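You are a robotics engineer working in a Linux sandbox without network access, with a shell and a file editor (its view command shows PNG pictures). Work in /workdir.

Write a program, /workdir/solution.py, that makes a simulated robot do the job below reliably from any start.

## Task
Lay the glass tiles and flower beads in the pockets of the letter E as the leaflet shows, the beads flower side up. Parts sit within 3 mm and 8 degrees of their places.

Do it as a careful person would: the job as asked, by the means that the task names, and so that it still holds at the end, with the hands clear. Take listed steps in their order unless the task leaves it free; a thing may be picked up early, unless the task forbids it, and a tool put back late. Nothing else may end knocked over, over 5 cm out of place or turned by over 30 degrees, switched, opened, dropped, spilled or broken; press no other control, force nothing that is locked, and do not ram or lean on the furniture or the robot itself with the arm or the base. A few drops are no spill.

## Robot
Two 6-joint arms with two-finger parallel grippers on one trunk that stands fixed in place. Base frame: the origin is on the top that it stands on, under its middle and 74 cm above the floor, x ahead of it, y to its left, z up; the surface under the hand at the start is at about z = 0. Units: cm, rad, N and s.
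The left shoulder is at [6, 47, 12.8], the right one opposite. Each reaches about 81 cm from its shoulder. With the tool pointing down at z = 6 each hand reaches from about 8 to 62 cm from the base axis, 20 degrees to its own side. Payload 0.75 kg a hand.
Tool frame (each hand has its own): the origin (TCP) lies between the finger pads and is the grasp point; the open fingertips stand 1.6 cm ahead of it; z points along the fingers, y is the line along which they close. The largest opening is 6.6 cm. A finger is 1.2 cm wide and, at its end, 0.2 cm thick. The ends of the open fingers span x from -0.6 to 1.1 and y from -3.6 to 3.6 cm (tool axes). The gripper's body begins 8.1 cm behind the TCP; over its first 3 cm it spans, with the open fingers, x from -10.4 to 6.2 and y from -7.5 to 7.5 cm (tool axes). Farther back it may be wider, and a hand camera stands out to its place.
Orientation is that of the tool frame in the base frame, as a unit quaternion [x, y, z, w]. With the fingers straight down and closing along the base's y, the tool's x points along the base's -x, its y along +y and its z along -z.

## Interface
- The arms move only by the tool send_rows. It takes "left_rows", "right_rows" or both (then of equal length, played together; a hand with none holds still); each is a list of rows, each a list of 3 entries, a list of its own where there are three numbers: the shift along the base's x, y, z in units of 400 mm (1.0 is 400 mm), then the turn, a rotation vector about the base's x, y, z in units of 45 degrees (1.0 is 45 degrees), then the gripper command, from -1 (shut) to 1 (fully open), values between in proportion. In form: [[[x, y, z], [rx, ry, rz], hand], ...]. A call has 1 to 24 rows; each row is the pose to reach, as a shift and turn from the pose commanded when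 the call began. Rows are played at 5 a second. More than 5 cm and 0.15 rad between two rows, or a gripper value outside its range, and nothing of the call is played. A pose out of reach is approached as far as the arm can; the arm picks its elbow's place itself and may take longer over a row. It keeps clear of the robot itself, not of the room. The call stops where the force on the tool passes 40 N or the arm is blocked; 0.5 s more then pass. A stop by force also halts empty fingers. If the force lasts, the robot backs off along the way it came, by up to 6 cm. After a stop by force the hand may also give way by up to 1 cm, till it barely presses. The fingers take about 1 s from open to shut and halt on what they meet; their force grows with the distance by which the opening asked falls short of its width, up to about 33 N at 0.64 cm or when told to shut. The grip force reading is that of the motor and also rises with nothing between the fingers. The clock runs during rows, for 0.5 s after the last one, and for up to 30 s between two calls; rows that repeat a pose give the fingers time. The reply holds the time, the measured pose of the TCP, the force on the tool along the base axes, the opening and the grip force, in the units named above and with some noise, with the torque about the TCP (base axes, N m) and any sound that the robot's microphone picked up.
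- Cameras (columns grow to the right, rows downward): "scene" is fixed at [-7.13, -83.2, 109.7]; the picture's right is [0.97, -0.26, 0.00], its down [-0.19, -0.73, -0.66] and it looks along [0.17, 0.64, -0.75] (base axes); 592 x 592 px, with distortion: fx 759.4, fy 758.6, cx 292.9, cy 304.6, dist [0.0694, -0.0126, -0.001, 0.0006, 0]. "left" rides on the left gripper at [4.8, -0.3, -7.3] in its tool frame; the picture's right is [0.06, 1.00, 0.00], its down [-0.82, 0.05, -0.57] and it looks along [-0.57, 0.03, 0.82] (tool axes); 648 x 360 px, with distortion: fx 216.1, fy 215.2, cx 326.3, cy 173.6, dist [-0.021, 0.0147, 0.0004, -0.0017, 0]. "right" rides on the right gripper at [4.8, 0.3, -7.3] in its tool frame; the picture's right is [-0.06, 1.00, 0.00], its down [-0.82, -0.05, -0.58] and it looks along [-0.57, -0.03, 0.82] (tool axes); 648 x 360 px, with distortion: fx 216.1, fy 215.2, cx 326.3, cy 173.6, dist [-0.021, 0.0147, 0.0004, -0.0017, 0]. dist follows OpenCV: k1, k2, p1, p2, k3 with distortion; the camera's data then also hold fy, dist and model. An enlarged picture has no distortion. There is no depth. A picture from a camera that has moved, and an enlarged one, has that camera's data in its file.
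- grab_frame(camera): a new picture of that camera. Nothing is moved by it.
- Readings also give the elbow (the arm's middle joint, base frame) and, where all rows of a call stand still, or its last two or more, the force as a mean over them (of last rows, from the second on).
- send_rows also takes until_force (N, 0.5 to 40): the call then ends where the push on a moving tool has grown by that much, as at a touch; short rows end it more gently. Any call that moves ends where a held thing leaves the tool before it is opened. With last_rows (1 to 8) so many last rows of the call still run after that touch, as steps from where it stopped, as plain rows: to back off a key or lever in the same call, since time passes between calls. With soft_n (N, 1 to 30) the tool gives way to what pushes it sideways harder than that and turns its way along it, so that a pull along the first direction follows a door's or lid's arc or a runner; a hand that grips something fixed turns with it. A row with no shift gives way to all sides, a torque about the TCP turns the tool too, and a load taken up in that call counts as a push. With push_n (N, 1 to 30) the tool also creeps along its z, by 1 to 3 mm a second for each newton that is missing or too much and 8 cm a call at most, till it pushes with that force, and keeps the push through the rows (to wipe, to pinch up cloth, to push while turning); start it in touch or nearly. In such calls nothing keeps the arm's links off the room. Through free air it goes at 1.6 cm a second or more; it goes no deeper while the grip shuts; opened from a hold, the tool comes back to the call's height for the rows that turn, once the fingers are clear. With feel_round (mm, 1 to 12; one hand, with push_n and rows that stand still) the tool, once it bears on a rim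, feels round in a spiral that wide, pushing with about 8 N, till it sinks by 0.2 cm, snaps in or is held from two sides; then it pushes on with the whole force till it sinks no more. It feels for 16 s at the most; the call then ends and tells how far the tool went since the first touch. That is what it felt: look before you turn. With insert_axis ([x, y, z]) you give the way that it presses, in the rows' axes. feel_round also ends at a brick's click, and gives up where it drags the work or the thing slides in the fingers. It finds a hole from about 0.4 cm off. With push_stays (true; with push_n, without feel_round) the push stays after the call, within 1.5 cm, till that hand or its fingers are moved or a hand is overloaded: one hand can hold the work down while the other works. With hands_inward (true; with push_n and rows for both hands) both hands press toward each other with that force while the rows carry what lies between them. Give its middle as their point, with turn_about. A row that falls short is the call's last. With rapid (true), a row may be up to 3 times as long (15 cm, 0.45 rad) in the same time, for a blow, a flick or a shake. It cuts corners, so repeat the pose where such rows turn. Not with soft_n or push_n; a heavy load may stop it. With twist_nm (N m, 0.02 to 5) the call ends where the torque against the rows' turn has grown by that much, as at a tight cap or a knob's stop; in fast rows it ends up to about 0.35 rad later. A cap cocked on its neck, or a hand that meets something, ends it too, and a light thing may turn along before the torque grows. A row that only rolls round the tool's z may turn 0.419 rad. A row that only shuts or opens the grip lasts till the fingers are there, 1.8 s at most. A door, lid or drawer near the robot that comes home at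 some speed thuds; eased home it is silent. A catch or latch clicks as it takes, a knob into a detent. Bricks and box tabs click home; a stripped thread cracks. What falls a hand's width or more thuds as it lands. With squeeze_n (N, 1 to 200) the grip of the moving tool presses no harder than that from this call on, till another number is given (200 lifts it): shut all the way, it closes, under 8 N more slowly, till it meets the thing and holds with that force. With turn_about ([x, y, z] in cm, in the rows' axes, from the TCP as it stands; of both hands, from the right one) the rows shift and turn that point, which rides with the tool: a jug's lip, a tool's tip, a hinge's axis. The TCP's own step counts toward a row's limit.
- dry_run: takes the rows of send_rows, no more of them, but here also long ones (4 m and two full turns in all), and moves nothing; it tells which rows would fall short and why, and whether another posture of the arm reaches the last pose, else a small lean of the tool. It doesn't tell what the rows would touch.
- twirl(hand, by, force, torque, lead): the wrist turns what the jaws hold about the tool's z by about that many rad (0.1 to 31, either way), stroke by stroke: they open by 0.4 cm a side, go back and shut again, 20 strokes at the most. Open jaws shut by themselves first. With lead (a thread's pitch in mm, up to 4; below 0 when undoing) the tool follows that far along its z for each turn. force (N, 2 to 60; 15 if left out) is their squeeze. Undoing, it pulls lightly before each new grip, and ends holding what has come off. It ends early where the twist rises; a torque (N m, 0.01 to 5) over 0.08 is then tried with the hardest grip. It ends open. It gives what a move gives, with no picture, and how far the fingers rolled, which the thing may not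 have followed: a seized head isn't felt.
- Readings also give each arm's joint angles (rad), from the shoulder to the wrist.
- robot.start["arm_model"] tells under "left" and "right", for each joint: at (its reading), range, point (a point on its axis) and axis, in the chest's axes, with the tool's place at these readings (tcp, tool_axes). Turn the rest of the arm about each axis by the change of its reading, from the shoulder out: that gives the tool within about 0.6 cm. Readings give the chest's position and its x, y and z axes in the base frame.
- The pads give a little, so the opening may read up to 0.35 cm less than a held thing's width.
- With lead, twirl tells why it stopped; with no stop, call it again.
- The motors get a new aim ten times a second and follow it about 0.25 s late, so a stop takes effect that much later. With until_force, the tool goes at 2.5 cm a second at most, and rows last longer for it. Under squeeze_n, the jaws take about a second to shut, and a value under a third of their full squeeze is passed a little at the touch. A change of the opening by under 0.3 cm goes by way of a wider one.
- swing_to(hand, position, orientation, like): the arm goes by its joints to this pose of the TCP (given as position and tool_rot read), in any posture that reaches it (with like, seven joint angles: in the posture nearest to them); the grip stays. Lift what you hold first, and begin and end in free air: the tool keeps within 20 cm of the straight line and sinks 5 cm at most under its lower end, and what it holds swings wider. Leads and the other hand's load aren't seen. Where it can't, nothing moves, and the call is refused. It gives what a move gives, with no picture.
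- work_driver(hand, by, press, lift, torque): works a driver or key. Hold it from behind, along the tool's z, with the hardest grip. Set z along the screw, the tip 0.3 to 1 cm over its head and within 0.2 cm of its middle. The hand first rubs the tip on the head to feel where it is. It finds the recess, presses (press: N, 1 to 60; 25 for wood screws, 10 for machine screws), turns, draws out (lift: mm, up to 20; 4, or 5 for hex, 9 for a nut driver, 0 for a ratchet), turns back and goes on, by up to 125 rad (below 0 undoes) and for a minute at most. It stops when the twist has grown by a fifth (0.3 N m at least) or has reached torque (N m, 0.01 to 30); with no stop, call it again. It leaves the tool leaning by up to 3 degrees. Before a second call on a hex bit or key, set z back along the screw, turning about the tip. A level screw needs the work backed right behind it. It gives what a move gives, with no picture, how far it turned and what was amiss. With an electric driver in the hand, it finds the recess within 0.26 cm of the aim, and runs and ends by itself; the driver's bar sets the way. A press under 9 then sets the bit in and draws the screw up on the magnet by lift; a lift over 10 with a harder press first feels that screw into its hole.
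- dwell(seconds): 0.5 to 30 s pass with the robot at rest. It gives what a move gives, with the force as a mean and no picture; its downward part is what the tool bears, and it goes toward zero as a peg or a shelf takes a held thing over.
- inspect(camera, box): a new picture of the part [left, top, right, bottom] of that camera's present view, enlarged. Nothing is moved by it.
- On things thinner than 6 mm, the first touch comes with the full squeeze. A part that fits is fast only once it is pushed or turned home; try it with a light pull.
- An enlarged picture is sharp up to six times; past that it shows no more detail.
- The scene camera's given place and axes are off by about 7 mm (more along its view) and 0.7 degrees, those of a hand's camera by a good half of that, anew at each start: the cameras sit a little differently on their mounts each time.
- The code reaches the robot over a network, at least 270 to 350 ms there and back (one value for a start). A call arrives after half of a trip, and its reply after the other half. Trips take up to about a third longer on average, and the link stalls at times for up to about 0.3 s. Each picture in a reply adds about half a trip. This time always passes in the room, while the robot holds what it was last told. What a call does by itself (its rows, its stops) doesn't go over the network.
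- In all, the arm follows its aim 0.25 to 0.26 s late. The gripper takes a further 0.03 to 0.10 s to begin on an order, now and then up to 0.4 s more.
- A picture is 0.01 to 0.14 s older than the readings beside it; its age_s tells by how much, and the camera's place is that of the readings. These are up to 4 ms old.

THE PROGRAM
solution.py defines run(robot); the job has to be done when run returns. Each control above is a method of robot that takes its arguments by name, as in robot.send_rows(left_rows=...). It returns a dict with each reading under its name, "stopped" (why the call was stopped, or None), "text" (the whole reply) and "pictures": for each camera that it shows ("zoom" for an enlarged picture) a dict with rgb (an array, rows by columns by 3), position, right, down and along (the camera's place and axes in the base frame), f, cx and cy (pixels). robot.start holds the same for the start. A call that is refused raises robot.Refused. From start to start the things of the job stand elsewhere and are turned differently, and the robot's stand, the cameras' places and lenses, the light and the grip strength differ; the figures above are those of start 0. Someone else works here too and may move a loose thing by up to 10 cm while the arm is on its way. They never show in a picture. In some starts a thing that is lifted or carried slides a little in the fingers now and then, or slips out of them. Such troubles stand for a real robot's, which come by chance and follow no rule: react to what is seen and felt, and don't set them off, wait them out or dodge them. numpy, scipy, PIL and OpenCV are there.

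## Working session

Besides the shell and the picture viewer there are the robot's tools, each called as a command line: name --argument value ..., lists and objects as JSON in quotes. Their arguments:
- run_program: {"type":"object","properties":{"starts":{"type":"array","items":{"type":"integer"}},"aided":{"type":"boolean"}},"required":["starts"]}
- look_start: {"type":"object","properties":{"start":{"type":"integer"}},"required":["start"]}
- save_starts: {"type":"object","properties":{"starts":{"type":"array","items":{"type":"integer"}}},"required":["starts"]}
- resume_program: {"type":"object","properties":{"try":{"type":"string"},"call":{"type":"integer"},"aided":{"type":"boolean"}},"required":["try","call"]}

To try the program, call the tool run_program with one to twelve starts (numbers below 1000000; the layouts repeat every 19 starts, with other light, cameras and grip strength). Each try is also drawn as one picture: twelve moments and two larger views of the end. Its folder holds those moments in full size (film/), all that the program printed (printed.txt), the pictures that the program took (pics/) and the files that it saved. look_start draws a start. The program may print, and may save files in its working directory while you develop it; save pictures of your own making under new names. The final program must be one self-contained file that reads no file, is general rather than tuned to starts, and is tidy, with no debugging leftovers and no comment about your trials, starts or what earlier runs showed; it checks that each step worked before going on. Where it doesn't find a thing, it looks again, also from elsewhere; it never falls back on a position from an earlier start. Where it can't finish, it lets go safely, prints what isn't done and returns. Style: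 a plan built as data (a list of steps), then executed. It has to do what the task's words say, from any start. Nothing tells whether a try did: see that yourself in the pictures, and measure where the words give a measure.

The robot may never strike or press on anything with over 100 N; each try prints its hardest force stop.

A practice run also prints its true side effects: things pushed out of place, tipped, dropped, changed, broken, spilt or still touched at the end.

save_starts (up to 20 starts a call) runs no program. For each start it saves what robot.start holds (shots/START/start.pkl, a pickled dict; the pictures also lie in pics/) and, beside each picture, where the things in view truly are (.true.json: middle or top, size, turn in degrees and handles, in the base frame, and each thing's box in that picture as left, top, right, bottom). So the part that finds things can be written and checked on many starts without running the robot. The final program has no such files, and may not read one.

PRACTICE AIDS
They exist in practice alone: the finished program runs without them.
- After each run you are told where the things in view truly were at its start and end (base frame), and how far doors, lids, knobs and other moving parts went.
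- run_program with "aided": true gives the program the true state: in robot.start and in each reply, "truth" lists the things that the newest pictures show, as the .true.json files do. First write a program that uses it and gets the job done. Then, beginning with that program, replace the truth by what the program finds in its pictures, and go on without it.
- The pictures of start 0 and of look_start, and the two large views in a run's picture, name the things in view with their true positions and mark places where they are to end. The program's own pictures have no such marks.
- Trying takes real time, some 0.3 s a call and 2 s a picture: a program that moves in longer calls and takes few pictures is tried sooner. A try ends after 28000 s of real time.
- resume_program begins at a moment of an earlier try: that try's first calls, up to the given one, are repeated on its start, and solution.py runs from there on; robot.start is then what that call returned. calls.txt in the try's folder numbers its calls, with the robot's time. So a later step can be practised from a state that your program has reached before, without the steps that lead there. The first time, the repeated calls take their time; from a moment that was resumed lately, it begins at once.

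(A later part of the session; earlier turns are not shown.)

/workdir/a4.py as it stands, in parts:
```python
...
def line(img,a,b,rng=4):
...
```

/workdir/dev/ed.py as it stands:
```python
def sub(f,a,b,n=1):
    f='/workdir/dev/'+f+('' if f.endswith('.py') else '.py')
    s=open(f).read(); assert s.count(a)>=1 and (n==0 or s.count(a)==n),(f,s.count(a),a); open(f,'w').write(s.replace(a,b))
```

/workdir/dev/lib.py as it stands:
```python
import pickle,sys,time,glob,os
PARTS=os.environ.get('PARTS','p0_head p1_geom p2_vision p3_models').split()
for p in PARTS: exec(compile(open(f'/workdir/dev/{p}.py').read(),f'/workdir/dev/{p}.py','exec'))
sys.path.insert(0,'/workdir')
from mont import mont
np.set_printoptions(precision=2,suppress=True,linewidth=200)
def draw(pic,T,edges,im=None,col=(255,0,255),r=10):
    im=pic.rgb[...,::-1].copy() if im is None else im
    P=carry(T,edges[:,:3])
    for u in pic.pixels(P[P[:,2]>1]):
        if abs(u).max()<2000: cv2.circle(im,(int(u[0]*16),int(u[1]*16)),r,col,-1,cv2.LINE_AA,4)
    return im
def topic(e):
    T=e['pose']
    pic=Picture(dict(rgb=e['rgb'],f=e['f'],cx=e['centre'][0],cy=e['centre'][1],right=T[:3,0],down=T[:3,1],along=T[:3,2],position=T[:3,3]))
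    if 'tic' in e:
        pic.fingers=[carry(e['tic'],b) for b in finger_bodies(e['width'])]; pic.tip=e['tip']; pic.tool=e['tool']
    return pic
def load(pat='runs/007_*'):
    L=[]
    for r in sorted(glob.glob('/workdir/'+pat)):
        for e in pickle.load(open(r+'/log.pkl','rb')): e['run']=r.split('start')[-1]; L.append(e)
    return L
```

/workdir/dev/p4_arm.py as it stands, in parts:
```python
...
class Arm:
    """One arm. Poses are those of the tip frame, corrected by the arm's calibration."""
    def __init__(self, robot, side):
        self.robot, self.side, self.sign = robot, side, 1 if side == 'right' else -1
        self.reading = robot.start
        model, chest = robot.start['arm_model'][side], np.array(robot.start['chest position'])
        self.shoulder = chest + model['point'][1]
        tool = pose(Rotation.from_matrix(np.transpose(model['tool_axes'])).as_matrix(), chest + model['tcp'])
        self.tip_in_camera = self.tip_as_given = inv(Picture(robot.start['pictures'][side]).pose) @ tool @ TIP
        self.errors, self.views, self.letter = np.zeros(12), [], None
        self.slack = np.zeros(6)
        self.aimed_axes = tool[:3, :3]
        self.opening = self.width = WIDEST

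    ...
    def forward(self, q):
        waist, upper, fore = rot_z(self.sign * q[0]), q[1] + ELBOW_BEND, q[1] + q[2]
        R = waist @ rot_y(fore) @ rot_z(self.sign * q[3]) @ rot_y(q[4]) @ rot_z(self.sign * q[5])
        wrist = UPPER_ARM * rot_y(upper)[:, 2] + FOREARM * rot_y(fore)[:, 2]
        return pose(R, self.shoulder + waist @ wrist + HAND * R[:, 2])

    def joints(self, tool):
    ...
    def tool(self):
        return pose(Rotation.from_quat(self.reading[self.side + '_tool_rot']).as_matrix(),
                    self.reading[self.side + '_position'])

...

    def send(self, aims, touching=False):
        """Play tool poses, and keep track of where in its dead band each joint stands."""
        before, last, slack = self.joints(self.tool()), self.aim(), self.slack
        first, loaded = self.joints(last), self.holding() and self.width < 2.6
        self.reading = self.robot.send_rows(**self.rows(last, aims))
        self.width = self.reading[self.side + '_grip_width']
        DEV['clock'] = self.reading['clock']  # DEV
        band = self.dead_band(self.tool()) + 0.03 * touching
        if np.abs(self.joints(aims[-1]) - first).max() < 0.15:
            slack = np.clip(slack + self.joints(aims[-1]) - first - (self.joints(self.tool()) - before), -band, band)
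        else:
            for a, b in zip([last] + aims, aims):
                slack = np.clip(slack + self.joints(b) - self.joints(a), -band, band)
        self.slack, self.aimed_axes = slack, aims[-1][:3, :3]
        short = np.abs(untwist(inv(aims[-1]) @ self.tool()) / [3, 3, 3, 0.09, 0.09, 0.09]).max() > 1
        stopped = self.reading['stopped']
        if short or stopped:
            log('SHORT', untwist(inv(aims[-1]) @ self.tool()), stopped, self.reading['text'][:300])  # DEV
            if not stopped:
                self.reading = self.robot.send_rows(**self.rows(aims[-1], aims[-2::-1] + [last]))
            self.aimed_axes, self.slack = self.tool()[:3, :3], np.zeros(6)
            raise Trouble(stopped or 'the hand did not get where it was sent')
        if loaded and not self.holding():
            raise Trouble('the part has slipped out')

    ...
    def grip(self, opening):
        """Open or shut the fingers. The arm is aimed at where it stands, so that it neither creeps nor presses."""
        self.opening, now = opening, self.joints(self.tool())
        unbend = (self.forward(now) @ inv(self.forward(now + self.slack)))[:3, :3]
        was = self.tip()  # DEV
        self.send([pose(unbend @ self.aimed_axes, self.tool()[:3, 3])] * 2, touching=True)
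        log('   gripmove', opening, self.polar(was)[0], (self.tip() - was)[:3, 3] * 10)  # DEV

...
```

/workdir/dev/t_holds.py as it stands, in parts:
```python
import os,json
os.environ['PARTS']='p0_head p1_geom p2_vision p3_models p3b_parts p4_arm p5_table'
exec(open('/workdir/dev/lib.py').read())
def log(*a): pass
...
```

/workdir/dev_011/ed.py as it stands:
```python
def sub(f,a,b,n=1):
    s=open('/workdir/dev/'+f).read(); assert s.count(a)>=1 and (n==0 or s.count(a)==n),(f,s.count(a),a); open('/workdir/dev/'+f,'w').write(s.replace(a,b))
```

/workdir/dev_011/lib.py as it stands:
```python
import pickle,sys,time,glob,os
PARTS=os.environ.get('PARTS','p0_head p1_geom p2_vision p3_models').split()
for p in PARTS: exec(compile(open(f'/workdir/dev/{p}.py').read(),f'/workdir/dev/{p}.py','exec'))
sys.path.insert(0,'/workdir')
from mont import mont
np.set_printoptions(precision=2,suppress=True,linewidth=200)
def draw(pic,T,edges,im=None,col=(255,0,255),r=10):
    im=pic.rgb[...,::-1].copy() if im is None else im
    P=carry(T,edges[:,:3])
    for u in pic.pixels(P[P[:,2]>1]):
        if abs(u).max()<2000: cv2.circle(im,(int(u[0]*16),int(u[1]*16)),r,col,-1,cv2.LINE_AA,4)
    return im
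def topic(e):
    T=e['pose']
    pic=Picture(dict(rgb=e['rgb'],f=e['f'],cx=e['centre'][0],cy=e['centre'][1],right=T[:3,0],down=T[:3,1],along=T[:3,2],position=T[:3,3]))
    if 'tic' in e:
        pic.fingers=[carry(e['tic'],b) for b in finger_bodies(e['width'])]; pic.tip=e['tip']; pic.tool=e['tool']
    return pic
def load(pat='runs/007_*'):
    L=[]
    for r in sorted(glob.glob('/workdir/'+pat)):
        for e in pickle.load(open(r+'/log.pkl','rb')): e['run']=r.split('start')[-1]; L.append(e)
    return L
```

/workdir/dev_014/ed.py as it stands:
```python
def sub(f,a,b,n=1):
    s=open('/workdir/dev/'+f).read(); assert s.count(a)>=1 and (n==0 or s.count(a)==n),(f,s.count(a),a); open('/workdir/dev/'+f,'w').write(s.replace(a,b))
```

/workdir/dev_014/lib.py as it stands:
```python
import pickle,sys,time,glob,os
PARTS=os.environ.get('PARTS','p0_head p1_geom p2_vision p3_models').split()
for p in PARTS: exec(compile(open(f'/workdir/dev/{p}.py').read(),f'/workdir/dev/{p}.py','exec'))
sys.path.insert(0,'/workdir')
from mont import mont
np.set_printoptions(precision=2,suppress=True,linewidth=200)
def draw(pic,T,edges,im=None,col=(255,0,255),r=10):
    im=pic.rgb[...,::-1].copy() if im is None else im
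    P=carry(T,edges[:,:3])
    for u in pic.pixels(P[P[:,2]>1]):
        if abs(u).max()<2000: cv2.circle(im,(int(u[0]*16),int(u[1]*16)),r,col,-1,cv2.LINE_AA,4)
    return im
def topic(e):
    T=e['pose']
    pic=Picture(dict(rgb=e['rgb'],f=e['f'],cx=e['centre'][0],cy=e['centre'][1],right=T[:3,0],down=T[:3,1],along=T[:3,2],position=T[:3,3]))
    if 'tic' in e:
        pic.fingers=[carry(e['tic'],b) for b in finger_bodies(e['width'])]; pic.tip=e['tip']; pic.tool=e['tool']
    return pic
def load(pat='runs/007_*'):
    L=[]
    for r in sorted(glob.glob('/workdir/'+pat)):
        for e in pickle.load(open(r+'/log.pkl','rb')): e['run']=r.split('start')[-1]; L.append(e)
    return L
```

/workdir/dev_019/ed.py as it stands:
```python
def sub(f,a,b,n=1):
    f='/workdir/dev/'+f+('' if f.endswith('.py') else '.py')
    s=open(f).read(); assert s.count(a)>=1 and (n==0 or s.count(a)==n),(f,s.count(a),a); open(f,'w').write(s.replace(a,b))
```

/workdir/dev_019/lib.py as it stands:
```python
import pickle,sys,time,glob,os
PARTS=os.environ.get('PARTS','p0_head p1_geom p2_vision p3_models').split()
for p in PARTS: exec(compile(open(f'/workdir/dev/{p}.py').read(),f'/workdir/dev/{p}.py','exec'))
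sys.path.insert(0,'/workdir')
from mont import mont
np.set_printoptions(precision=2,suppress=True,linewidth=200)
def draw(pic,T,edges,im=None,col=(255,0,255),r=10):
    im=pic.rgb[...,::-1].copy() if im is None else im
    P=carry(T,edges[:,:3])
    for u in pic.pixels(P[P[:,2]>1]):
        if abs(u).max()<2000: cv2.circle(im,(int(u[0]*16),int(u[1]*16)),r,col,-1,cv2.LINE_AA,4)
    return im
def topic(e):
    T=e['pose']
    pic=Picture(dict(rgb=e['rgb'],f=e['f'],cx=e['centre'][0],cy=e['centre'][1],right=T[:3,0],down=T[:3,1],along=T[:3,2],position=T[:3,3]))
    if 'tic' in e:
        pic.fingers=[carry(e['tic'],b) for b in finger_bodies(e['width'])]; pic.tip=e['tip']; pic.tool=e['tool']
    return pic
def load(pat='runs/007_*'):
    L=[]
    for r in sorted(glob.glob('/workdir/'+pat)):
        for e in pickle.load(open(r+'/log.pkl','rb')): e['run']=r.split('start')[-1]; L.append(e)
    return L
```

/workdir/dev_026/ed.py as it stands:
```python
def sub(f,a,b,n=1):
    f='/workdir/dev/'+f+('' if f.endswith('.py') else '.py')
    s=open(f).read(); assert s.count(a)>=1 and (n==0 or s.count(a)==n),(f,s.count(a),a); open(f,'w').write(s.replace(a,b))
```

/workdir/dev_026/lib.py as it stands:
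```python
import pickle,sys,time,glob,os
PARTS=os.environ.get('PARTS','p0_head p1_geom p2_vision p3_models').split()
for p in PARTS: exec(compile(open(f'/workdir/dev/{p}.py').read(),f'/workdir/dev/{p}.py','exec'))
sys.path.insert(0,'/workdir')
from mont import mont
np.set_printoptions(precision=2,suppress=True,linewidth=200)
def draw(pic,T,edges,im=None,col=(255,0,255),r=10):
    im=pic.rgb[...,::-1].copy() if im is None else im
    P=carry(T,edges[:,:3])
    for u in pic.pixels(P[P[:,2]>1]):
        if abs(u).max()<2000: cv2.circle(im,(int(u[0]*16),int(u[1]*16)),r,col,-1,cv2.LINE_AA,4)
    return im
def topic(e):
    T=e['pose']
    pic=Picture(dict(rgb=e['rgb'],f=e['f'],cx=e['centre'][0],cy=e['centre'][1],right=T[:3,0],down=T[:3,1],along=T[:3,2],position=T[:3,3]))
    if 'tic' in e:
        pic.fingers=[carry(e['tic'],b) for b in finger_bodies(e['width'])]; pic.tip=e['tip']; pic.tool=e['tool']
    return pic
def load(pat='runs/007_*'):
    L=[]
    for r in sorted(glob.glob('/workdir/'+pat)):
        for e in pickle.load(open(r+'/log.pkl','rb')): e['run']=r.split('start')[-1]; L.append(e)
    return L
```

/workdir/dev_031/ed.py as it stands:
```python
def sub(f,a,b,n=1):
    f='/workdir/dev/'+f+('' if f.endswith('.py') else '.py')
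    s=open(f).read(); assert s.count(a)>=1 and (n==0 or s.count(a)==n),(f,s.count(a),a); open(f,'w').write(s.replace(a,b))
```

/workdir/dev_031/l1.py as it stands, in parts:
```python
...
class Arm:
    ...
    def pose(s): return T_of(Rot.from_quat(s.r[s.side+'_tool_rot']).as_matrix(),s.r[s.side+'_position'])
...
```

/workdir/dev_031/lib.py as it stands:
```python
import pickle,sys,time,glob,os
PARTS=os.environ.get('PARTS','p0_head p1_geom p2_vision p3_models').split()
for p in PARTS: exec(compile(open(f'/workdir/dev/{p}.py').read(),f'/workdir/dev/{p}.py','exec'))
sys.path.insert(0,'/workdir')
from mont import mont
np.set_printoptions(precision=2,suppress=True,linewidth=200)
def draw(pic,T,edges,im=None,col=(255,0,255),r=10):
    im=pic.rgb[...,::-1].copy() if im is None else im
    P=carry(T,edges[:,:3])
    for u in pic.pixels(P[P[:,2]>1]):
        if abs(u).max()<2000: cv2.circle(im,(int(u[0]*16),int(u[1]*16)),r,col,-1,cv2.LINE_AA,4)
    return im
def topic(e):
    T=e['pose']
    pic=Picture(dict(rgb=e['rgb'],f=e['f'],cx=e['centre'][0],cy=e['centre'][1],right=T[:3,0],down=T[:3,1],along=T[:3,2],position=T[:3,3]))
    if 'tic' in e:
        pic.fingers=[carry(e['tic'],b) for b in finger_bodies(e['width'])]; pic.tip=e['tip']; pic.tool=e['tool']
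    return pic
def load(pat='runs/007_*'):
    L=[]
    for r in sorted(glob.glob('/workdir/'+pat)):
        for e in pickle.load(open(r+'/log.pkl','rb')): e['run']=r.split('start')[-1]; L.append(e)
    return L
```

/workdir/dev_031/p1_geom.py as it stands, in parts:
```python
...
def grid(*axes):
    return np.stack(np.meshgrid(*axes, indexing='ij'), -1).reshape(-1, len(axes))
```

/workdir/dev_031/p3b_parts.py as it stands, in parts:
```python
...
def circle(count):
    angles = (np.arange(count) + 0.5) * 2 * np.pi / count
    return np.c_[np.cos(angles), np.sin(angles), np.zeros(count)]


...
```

View /workdir/pics/v1.png

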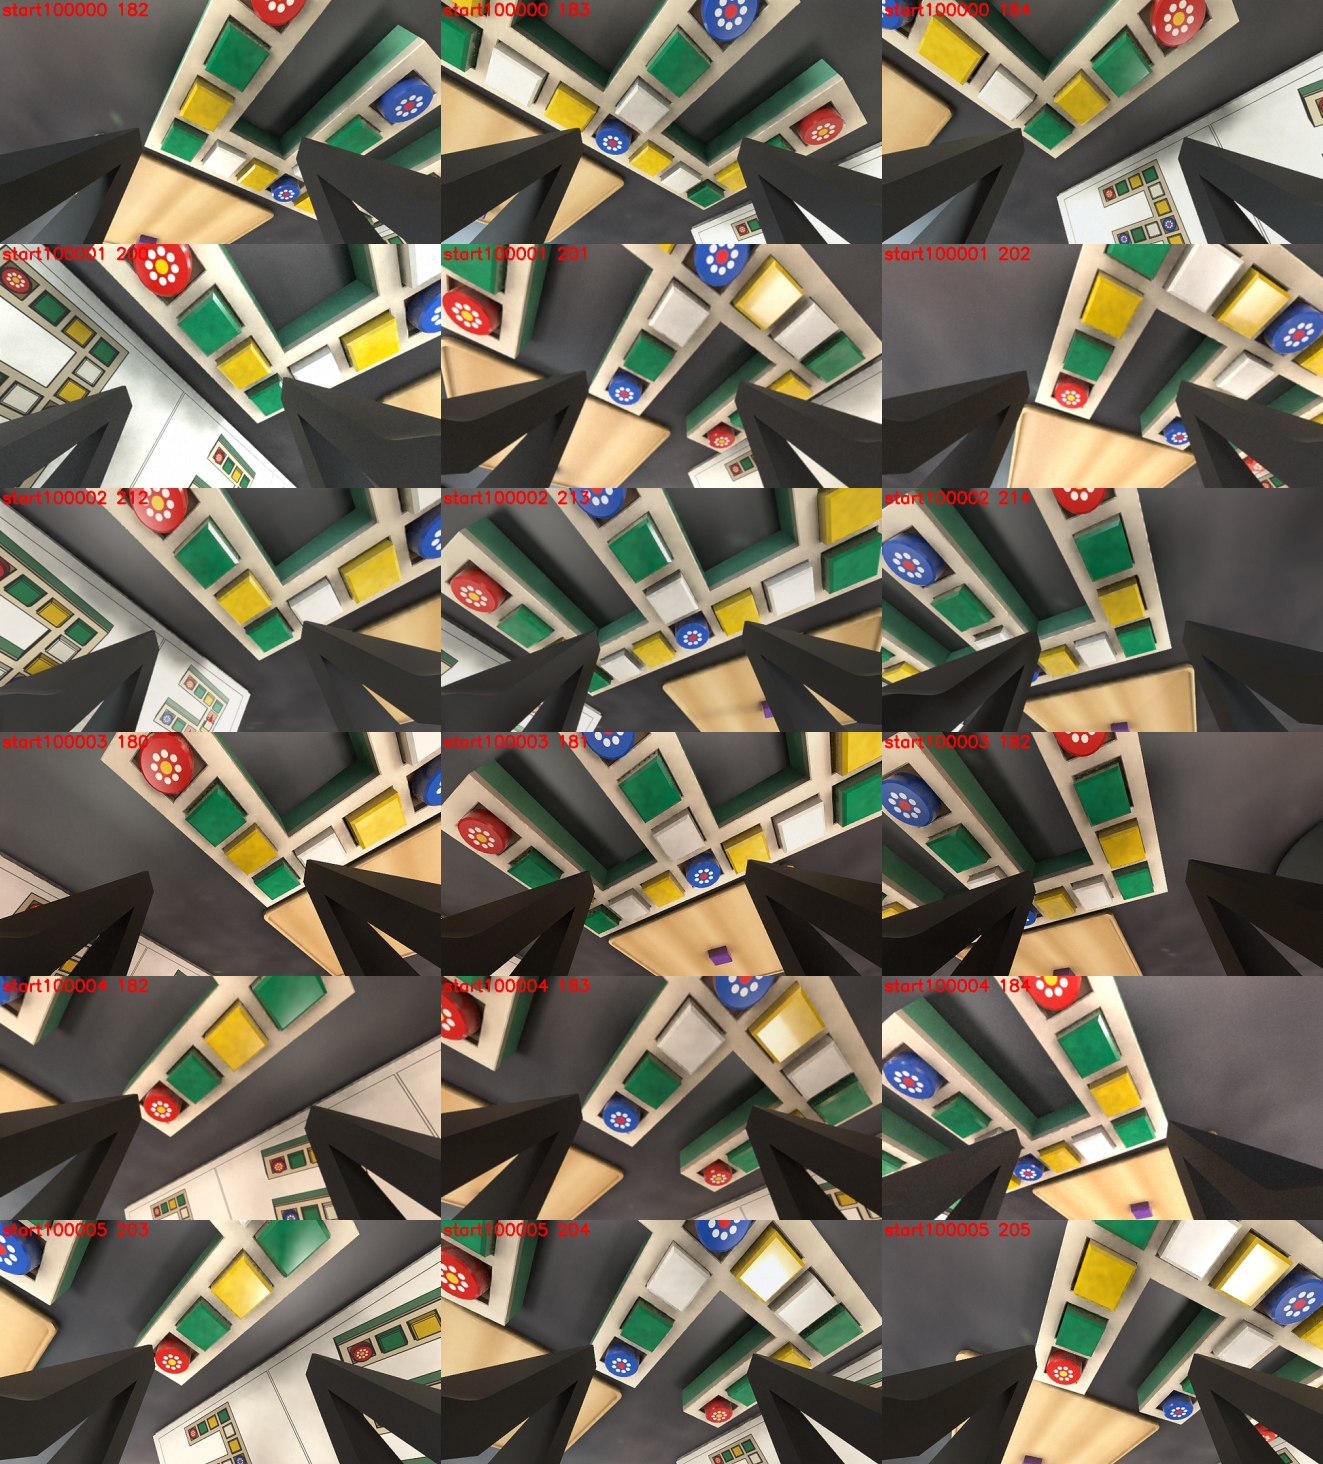

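View /workdir/pics/v.png

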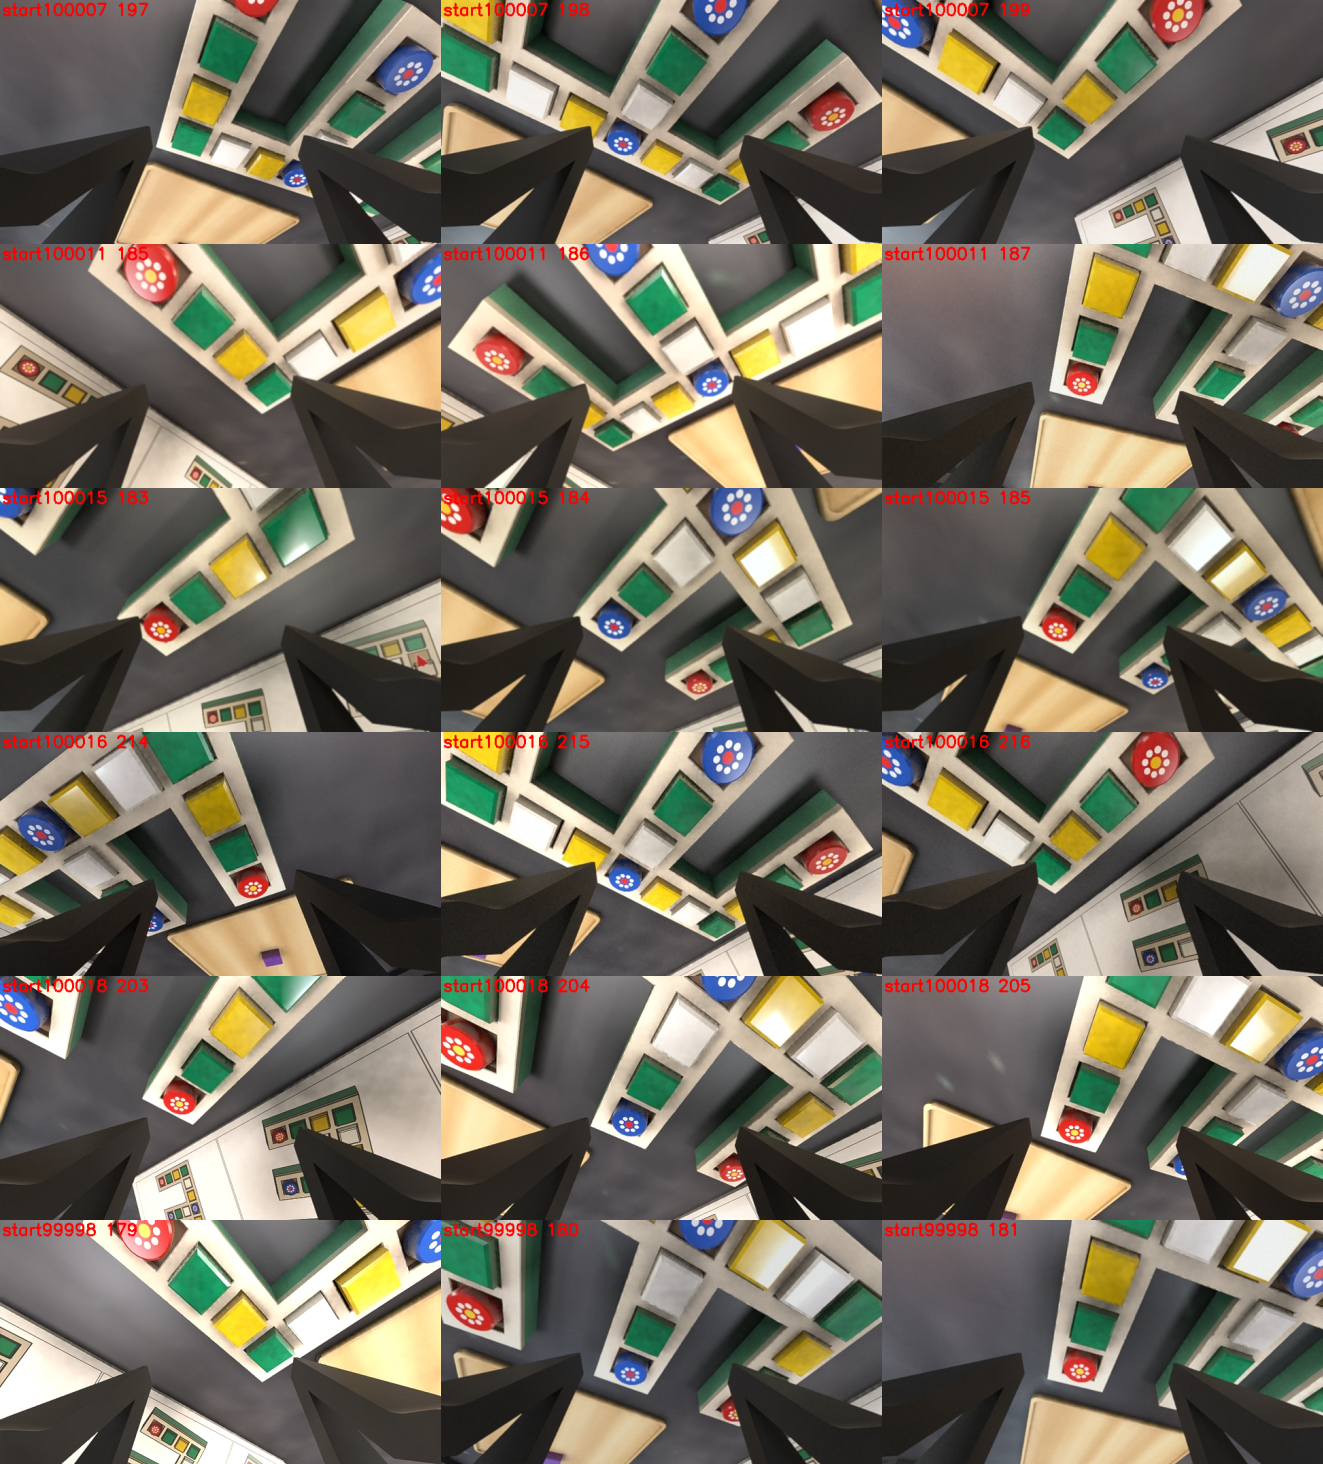

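```bash
cd /workdir && for d in runs/037*; do awk -v d=$d '{a[NR]=$0} /gripmove/ {s=$0; gsub(/.*\[/,"",s); gsub(/\]/,"",s); n=split(s,v," "); if (v[3]>3.0 || v[1]*v[1]+v[2]*v[2]>25) {print "## " d; for(i=NR-7;i<=NR;i++) print a[i]; k=3; next}} k>0 {print; k--}' $d/log.txt; done | grep -v "outlined\| still\|  letter\|  part " | cut -c1-170
```

```text
## runs/037_start100000
 378.9 p105   MISS [ 0.53 -0.55 10.16 -1.82  0.86 -0.13] [13.7, -13.5, -0.3]
 380.9 p105    step [ 0.7  -1.3  -0.46]  touch
 380.9 p106   MISS [-0.72 -0.29  1.12 -1.81  0.87 -0.2 ] [13.1, -13.3, -0.9]
 382.6 p106    step [ 0.27 -0.81 -1.72]  touch
 383.9 p106    gripmove 3.70 56.86 [ 0.33 -0.03  5.99]
 385.3 p106    step [ -2.52   2.73 -13.63]  
 385.3 p107 SEATED? yellow 0.72 0.04 yellow 0.82 [ 0.72 -0.81 -0.11 -0.   -0.06 -0.07] 0.13
## runs/037_start100003
 149.4 p31   MISS [ 0.86  0.09  7.4  -0.28  0.18 -0.06] [1.0, 0.6, 2.1]
 151.3 p31    step [-0.6  -1.52 -1.04]  touch
 151.3 p32   MISS [ 0.76 -0.76  1.9  -0.01  0.53 -0.3 ] [-4.8, -6.2, 0.3]
 153.2 p32    step [-1.42 -1.59 -1.28]  touch
 154.5 p32    gripmove 3.70 45.14 [1.34 2.77 3.37]
 156.3 p32    step [-0.94 -2.93  1.87]  
 156.3 p33 SEATED? green 0.83 0.09 green 0.89 [-0.66  0.59  0.09 -0.01 -0.01 -0.42] 0.19
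## runs/037_start100003
 222.4 p51   MISS [ 0.08 -0.72  7.35 -1.16  0.24  0.21] [0.1, -3.1, 1.4]
 224.3 p51    step [ 0.75 -0.87  1.36]  touch
 224.3 p52   MISS [-0.32 -0.68 -0.11 -1.12  0.23  0.4 ] [1.1, -4.0, 5.8]
 226.2 p52    gripmove 3.70 54.13 [-5.05 -0.86 -0.15]
 227.9 p52    step [-0.82 -0.37  2.48]  
 227.9 p53 SEATED? green 0.76 0.10 green 0.77 [-0.43 -0.66 -0.24 -0.07  0.09  0.35] 0.07
## runs/037_start100003
 409.9 p102   MISS [ 0.94 -0.51 10.93 -0.36  0.28 -0.04] [-1.5, 10.1, -0.8]
 411.9 p102    step [ 0.8  -0.13  0.23]  touch
 411.9 p103   MISS [ 0.16 -0.57  0.69 -0.28  0.02  0.19] [0.9, -2.9, 4.8]
 413.9 p103    gripmove 3.70 56.85 [-5.   -1.4  -0.12]
 415.5 p103    step [0.02 0.99 2.47]  
 415.5 p104 SEATED? yellow 0.74 0.10 yellow 0.78 [-0.55 -0.68 -0.02 -0.02  0.03  0.34] 0.03
## runs/037_start100003
 652.9 p165   MISS [ 0.98 -0.54  6.8   0.26  0.17 -0.04] [0.2, 0.2, 0.2]
 654.8 p165    step [ 0.46 -1.53 -0.09]  touch
 654.8 p166   MISS [-0.79 -0.32  1.09  0.25 -0.03  0.02] [3.4, -9.6, 6.9]
 656.6 p166    step [-0.07  0.07 -1.53]  touch
 658.0 p166    gripmove 3.70 59.59 [6.57 1.55 0.15]
 659.5 p166    step [-0.28 -1.4   2.32]  
 659.5 p167 SEATED? white 0.72 0.15 white 0.89 [ 0.5   0.45  0.01 -0.02 -0.03  0.31] 0.04
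## runs/037_start100005
 186.5 p42   MISS [-0.69 -0.07  9.41  2.31  1.13  0.71] [-4.4, -7.8, -2.5]
 188.3 p42    step [ 0.01  0.44 -0.01]  touch
 188.3 p43   MISS [-0.1   0.03  0.69  2.2   0.95  0.61] [4.2, 7.0, 1.0]
 190.2 p43    gripmove 3.70 62.74 [-0.55  1.02  3.09]
 191.8 p43    step [ -3.57  -4.76 -13.91]  
 191.8 p44 SEATED? green 0.79 0.23 green 0.87 [ 0.33  0.27  0.03 -0.02 -0.01  0.79] 0.15
## runs/037_start100005
 361.7 p98   grip miss [ 0.49  2.07 -2.21]
 363.6 p98    step [ 0.22  0.6  -0.39]  
 363.6 p99   grip miss [-0.34 -0.55  0.26]
 365.5 p99    gripmove 0.00 55.67 [-0.42 -3.64  7.14]
 365.5 p99   shut 2.09 [-0.4   0.   -6.46  0.   -0.84 -0.  ]
 367.1 p99    step [-0.36  2.4  -5.85]  
 367.1 p100   held 2.09 0.97 0.90 [-0.45  0.13 -0.84  0.05  0.16 -0.25]
## runs/037_start100005
 439.8 p121   MISS [-0.34  0.23  6.08  0.25  0.68  0.35] [1.5, 6.4, 1.4]
 441.7 p121    step [-0.01 -1.03  0.45]  touch
 441.7 p122   MISS [ 1.19 -0.57  1.    0.01 -0.38  0.04] [2.2, 7.0, 9.7]
 443.5 p122    gripmove 3.70 61.45 [ 5.63 -0.75  0.39]
 445.2 p122    step [-1.41  0.01  0.5 ]  
 445.2 p123 SEATED? yellow 0.87 0.12 yellow 0.93 [-0.68  0.64  0.11  0.04  0.11  0.05] 0.07
## runs/037_start100007
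 186.8 p46   MISS [0.68 0.35 8.79 0.64 0.54 0.1 ] [1.5, 1.3, -0.1]
 188.6 p46    step [ 1.01  0.39 -1.27]  touch
 188.6 p47   MISS [0.06 0.81 2.11 0.46 0.43 0.29] [4.7, 6.8, 2.7]
 190.2 p47    step [-0.43 -1.29 -6.  ]  touch
 191.5 p47    gripmove 3.70 66.13 [0.88 0.56 3.65]
 193.2 p47    step [ -2.67  -3.54 -10.48]  
 193.2 p48 SEATED? green 0.81 0.24 green 0.89 [-0.19  0.55 -0.23 -0.05  0.05 -0.39] 0.12
## runs/037_start100011
 476.6 p129    step [-0.96  2.23  2.06] turn 
 477.9 p129    step [0.26 1.02 0.58]  
 477.9 p130   grip miss [-0.29 -0.75 -1.12]
 479.8 p130    gripmove 0.00 56.04 [1.54 2.11 3.04]
 479.8 p130   shut 1.98 [ 0.75 -0.   -5.07 -0.   -0.24 -0.  ]
 481.4 p130    step [-1.21 -2.7  -4.49]  
 481.4 p131   held 1.98 0.81 0.71 [-0.41 -0.05 -0.01 -0.51  0.15  0.1 ]
## runs/037_start100015
 512.6 p151   MISS [0.18 0.02 7.83 0.31 0.84 0.08] [3.3, 6.5, 1.8]
 514.3 p151    step [0.85 0.42 2.28]  touch
 514.3 p152   MISS [ 0.09  0.87 -0.49  0.2   0.68 -0.07] [3.5, 9.0, 2.1]
 516.0 p152    gripmove 3.70 58.83 [ 4.92 -1.   -0.12]
 517.4 p152    step [ 1.23 -0.92  0.28]  
 517.4 p153 SEATED? red 0.73 0.22 red 0.89 [ 0.72 -0.78 -0.06  0.03 -0.03 -0.  ] 0.95
## runs/037_start100016
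 773.9 p211   MISS [ 0.42 -0.14  7.72  0.22  0.24  0.15] [-0.4, -0.2, -0.1]
 775.9 p211    step [ 0.19 -0.39 -0.22]  touch
 775.9 p212   MISS [-0.29  0.24  1.22  0.06  0.32  0.13] [1.6, -2.9, 1.7]
 777.8 p212    step [-0.41  0.71 -2.02]  touch
 779.0 p212    gripmove 3.70 57.24 [ 0.3  -0.02  3.11]
 780.8 p212    step [ -1.02   4.11 -13.62]  
 780.8 p213 SEATED? white 0.78 0.11 white 0.85 [-0.61 -0.5  -0.09  0.03 -0.01  0.13] 0.14
## runs/037_start100018
 132.0 p27   grip miss [-0.73  0.9  -1.62]
 133.9 p27    step [0.68 0.47 0.53]  
 133.9 p28   grip miss [-0.87 -0.36 -0.28]
 135.9 p28    gripmove 0.00 65.97 [ 0.12 -1.    4.1 ]
 135.9 p28   shut 2.07 [-3.76  0.   -6.19  0.   31.53  0.  ]
 137.6 p28    step [-0.72  3.55 -4.71]  
 137.6 p29   held 2.07 0.97 0.92 [-7.56 -0.01 -1.5  -0.08 25.2   1.19]
```

```bash
cd /workdir && cat > dev/t_slack.py <<'EOF'
import os
os.environ['PARTS']='p0_head p1_geom p2_vision p3_models p3b_parts p4_arm p5_table'
exec(open('/workdir/dev/lib.py').read())
np.set_printoptions(precision=1)
import matplotlib; matplotlib.use('Agg'); import matplotlib.pyplot as plt
fig,ax=plt.subplots(4,6,figsize=(20,12))
r=0
for run in ('033_start567901','033_start70015'):
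    st,S=pickle.load(open(f'/workdir/runs/{run}/sends.pkl','rb'))
    st['pictures']=pickle.load(open('/workdir/shots/0/start.pkl','rb'))['pictures']
    class R: start=st
    for side in ('left','right'):
        arm=Arm(R,side); cmd=arm.tool(); D=[]
        for s in S:
            if s['side']!=side: continue
            a,l=s['aims'][-1],s['last']
            cmd=pose(a[:3,:3]@l[:3,:3].T@cmd[:3,:3],cmd[:3,3]+a[:3,3]-l[:3,3])
            q=arm.joints(s['after'])
            D.append(np.r_[(arm.joints(cmd)-q)*1000,s['slack1']*1000,norm((s['after'][:3,3]-arm.shoulder)[:2]),s['touching']])
        D=np.array(D)
        for j in range(6):
            ax[r,j].scatter(D[:,6+j],D[:,j],c=D[:,12],s=8+20*D[:,13],cmap='jet'); ax[r,j].set_title(f'{run[9:]} {side} j{j}'); ax[r,j].grid()
        r+=1
plt.tight_layout(); plt.savefig('/workdir/pics/v.png',dpi=70)
EOF
python3 dev/t_slack.py
```

```text
Traceback (most recent call last):
  File "/workdir/dev/t_slack.py", line 5, in <module>
    import matplotlib; matplotlib.use('Agg'); import matplotlib.pyplot as plt
    ^^^^^^^^^^^^^^^^^
ModuleNotFoundError: No module named 'matplotlib'
```

```bash
cd /workdir && python3 - <<'EOF'
s=open('dev/t_slack.py').read()
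s=s.replace("import matplotlib; matplotlib.use('Agg'); import matplotlib.pyplot as plt\nfig,ax=plt.subplots(4,6,figsize=(20,12))","im=np.full((4*250,6*250,3),255,np.uint8)")
a=s.index("            ax[r,j].scatter"); b=s.index("        r+=1")
s=s[:a]+'''            k=(10,3.5,3.5,6,6,10)[j]; cx,cy=j*250+125,r*250+125
            for g in range(-40,41,10):
                if abs(g*k)<120:
                    c=(120,120,120) if g==0 else (220,220,220)
                    cv2.line(im,(cx-120,int(cy-g*k)),(cx+120,int(cy-g*k)),c,1); cv2.line(im,(int(cx+g*k),cy-120),(int(cx+g*k),cy+120),c,1)
            for d in D:
                col=cv2.applyColorMap(np.uint8([[np.clip((d[12]-15)/50*255,0,255)]]),cv2.COLORMAP_JET)[0,0].tolist()
                cv2.circle(im,(int(cx+np.clip(d[6+j]*k,-122,122)),int(cy-np.clip(d[j]*k,-122,122))),3,col,1 if d[13] else -1)
            cv2.putText(im,f'{side} j{j}',(cx-120,cy-108),0,0.45,(0,0,0))
'''+s[b:]
s=s.replace("plt.tight_layout(); plt.savefig('/workdir/pics/v.png',dpi=70)","cv2.imwrite('/workdir/pics/v.png',im)")
open('dev/t_slack.py','w').write(s)
EOF
python3 dev/t_slack.py
```

```text
(no output)
```

View /workdir/pics/v.png

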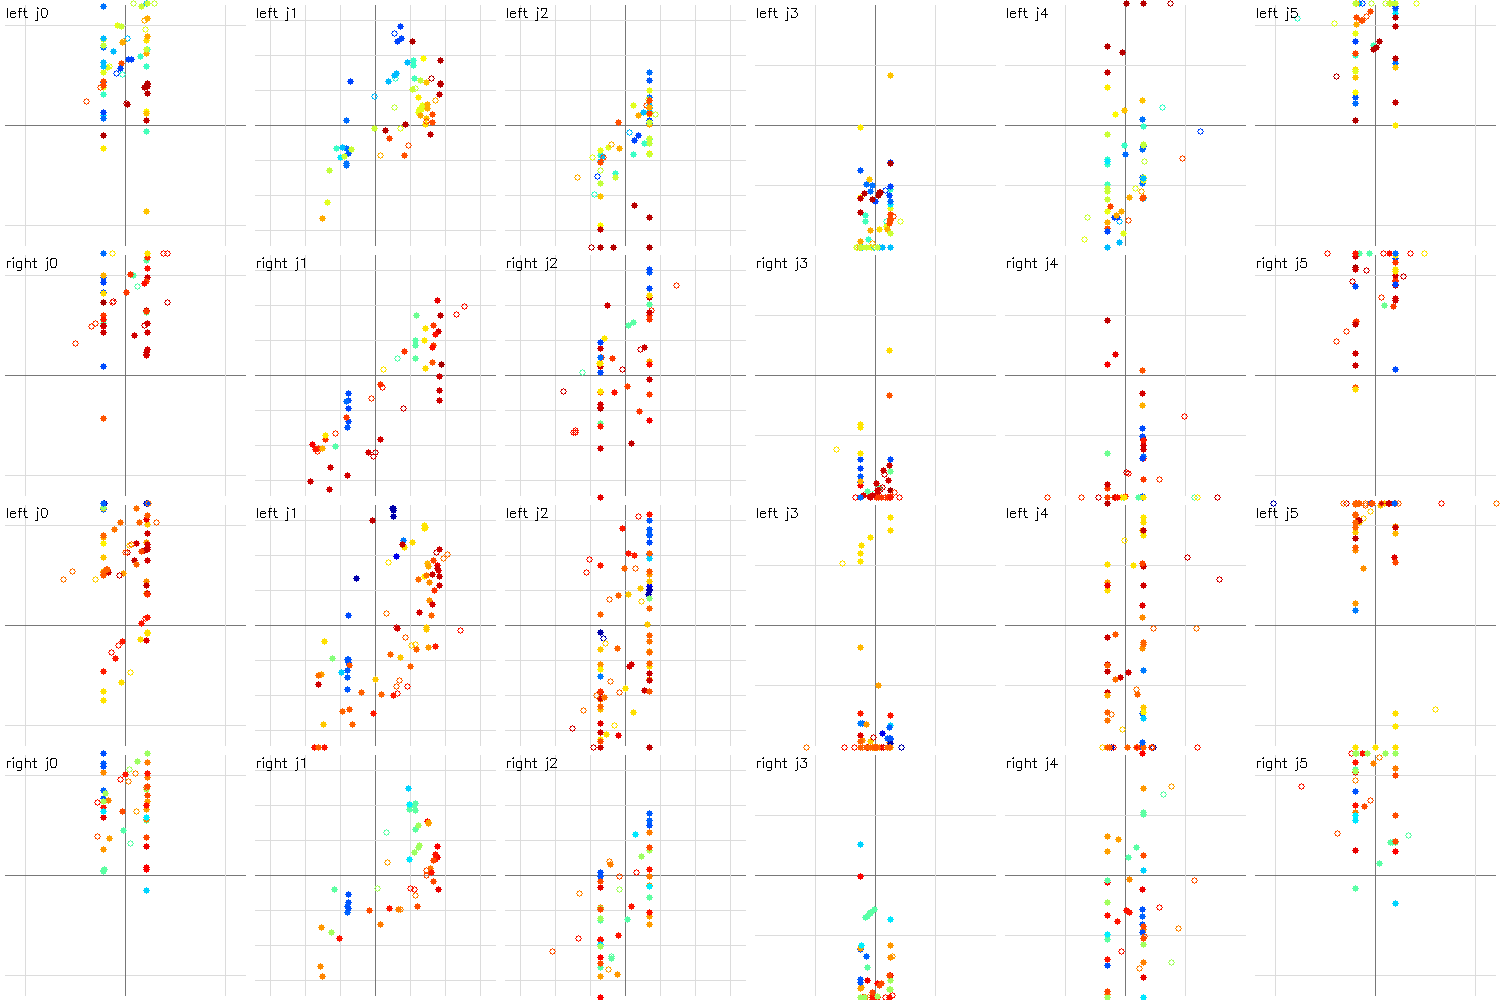

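```bash
cd /workdir && python3 - <<'EOF'
exec(open('dev/ed.py').read())
sub('p4_arm','''        """Open or shut the fingers. The arm is aimed at where it stands, so that it neither creeps nor presses."""
        self.opening, now = opening, self.joints(self.tool())
        unbend = (self.forward(now) @ inv(self.forward(now + self.slack)))[:3, :3]
''','''        """Open or shut the fingers. Most of the joints' slack is let out, so that the arm neither creeps nor presses."""
        self.opening, now = opening, self.joints(self.tool())
        tense, eased = (self.forward(now + share * self.slack) for share in (1, 0.4))
''')
sub('p4_arm','''self.send([pose(unbend @ self.aimed_axes, self.tool()[:3, 3])] * 2, touching=True)''','''self.send([pose((eased @ inv(tense))[:3, :3] @ self.aimed_axes, eased[:3, 3])] * 2, touching=True)''')
EOF
python3 build.py; python3 -c "
for s in (100006,100008,100009,100010,100012,100013,100014,200004,200013,199994,199996,200002): print(s,s%19)"
```

```text
1904 lines
100006 9
100008 11
100009 12
100010 13
100012 15
100013 16
100014 17
200004 10
200013 0
199994 0
199996 2
200002 8
```

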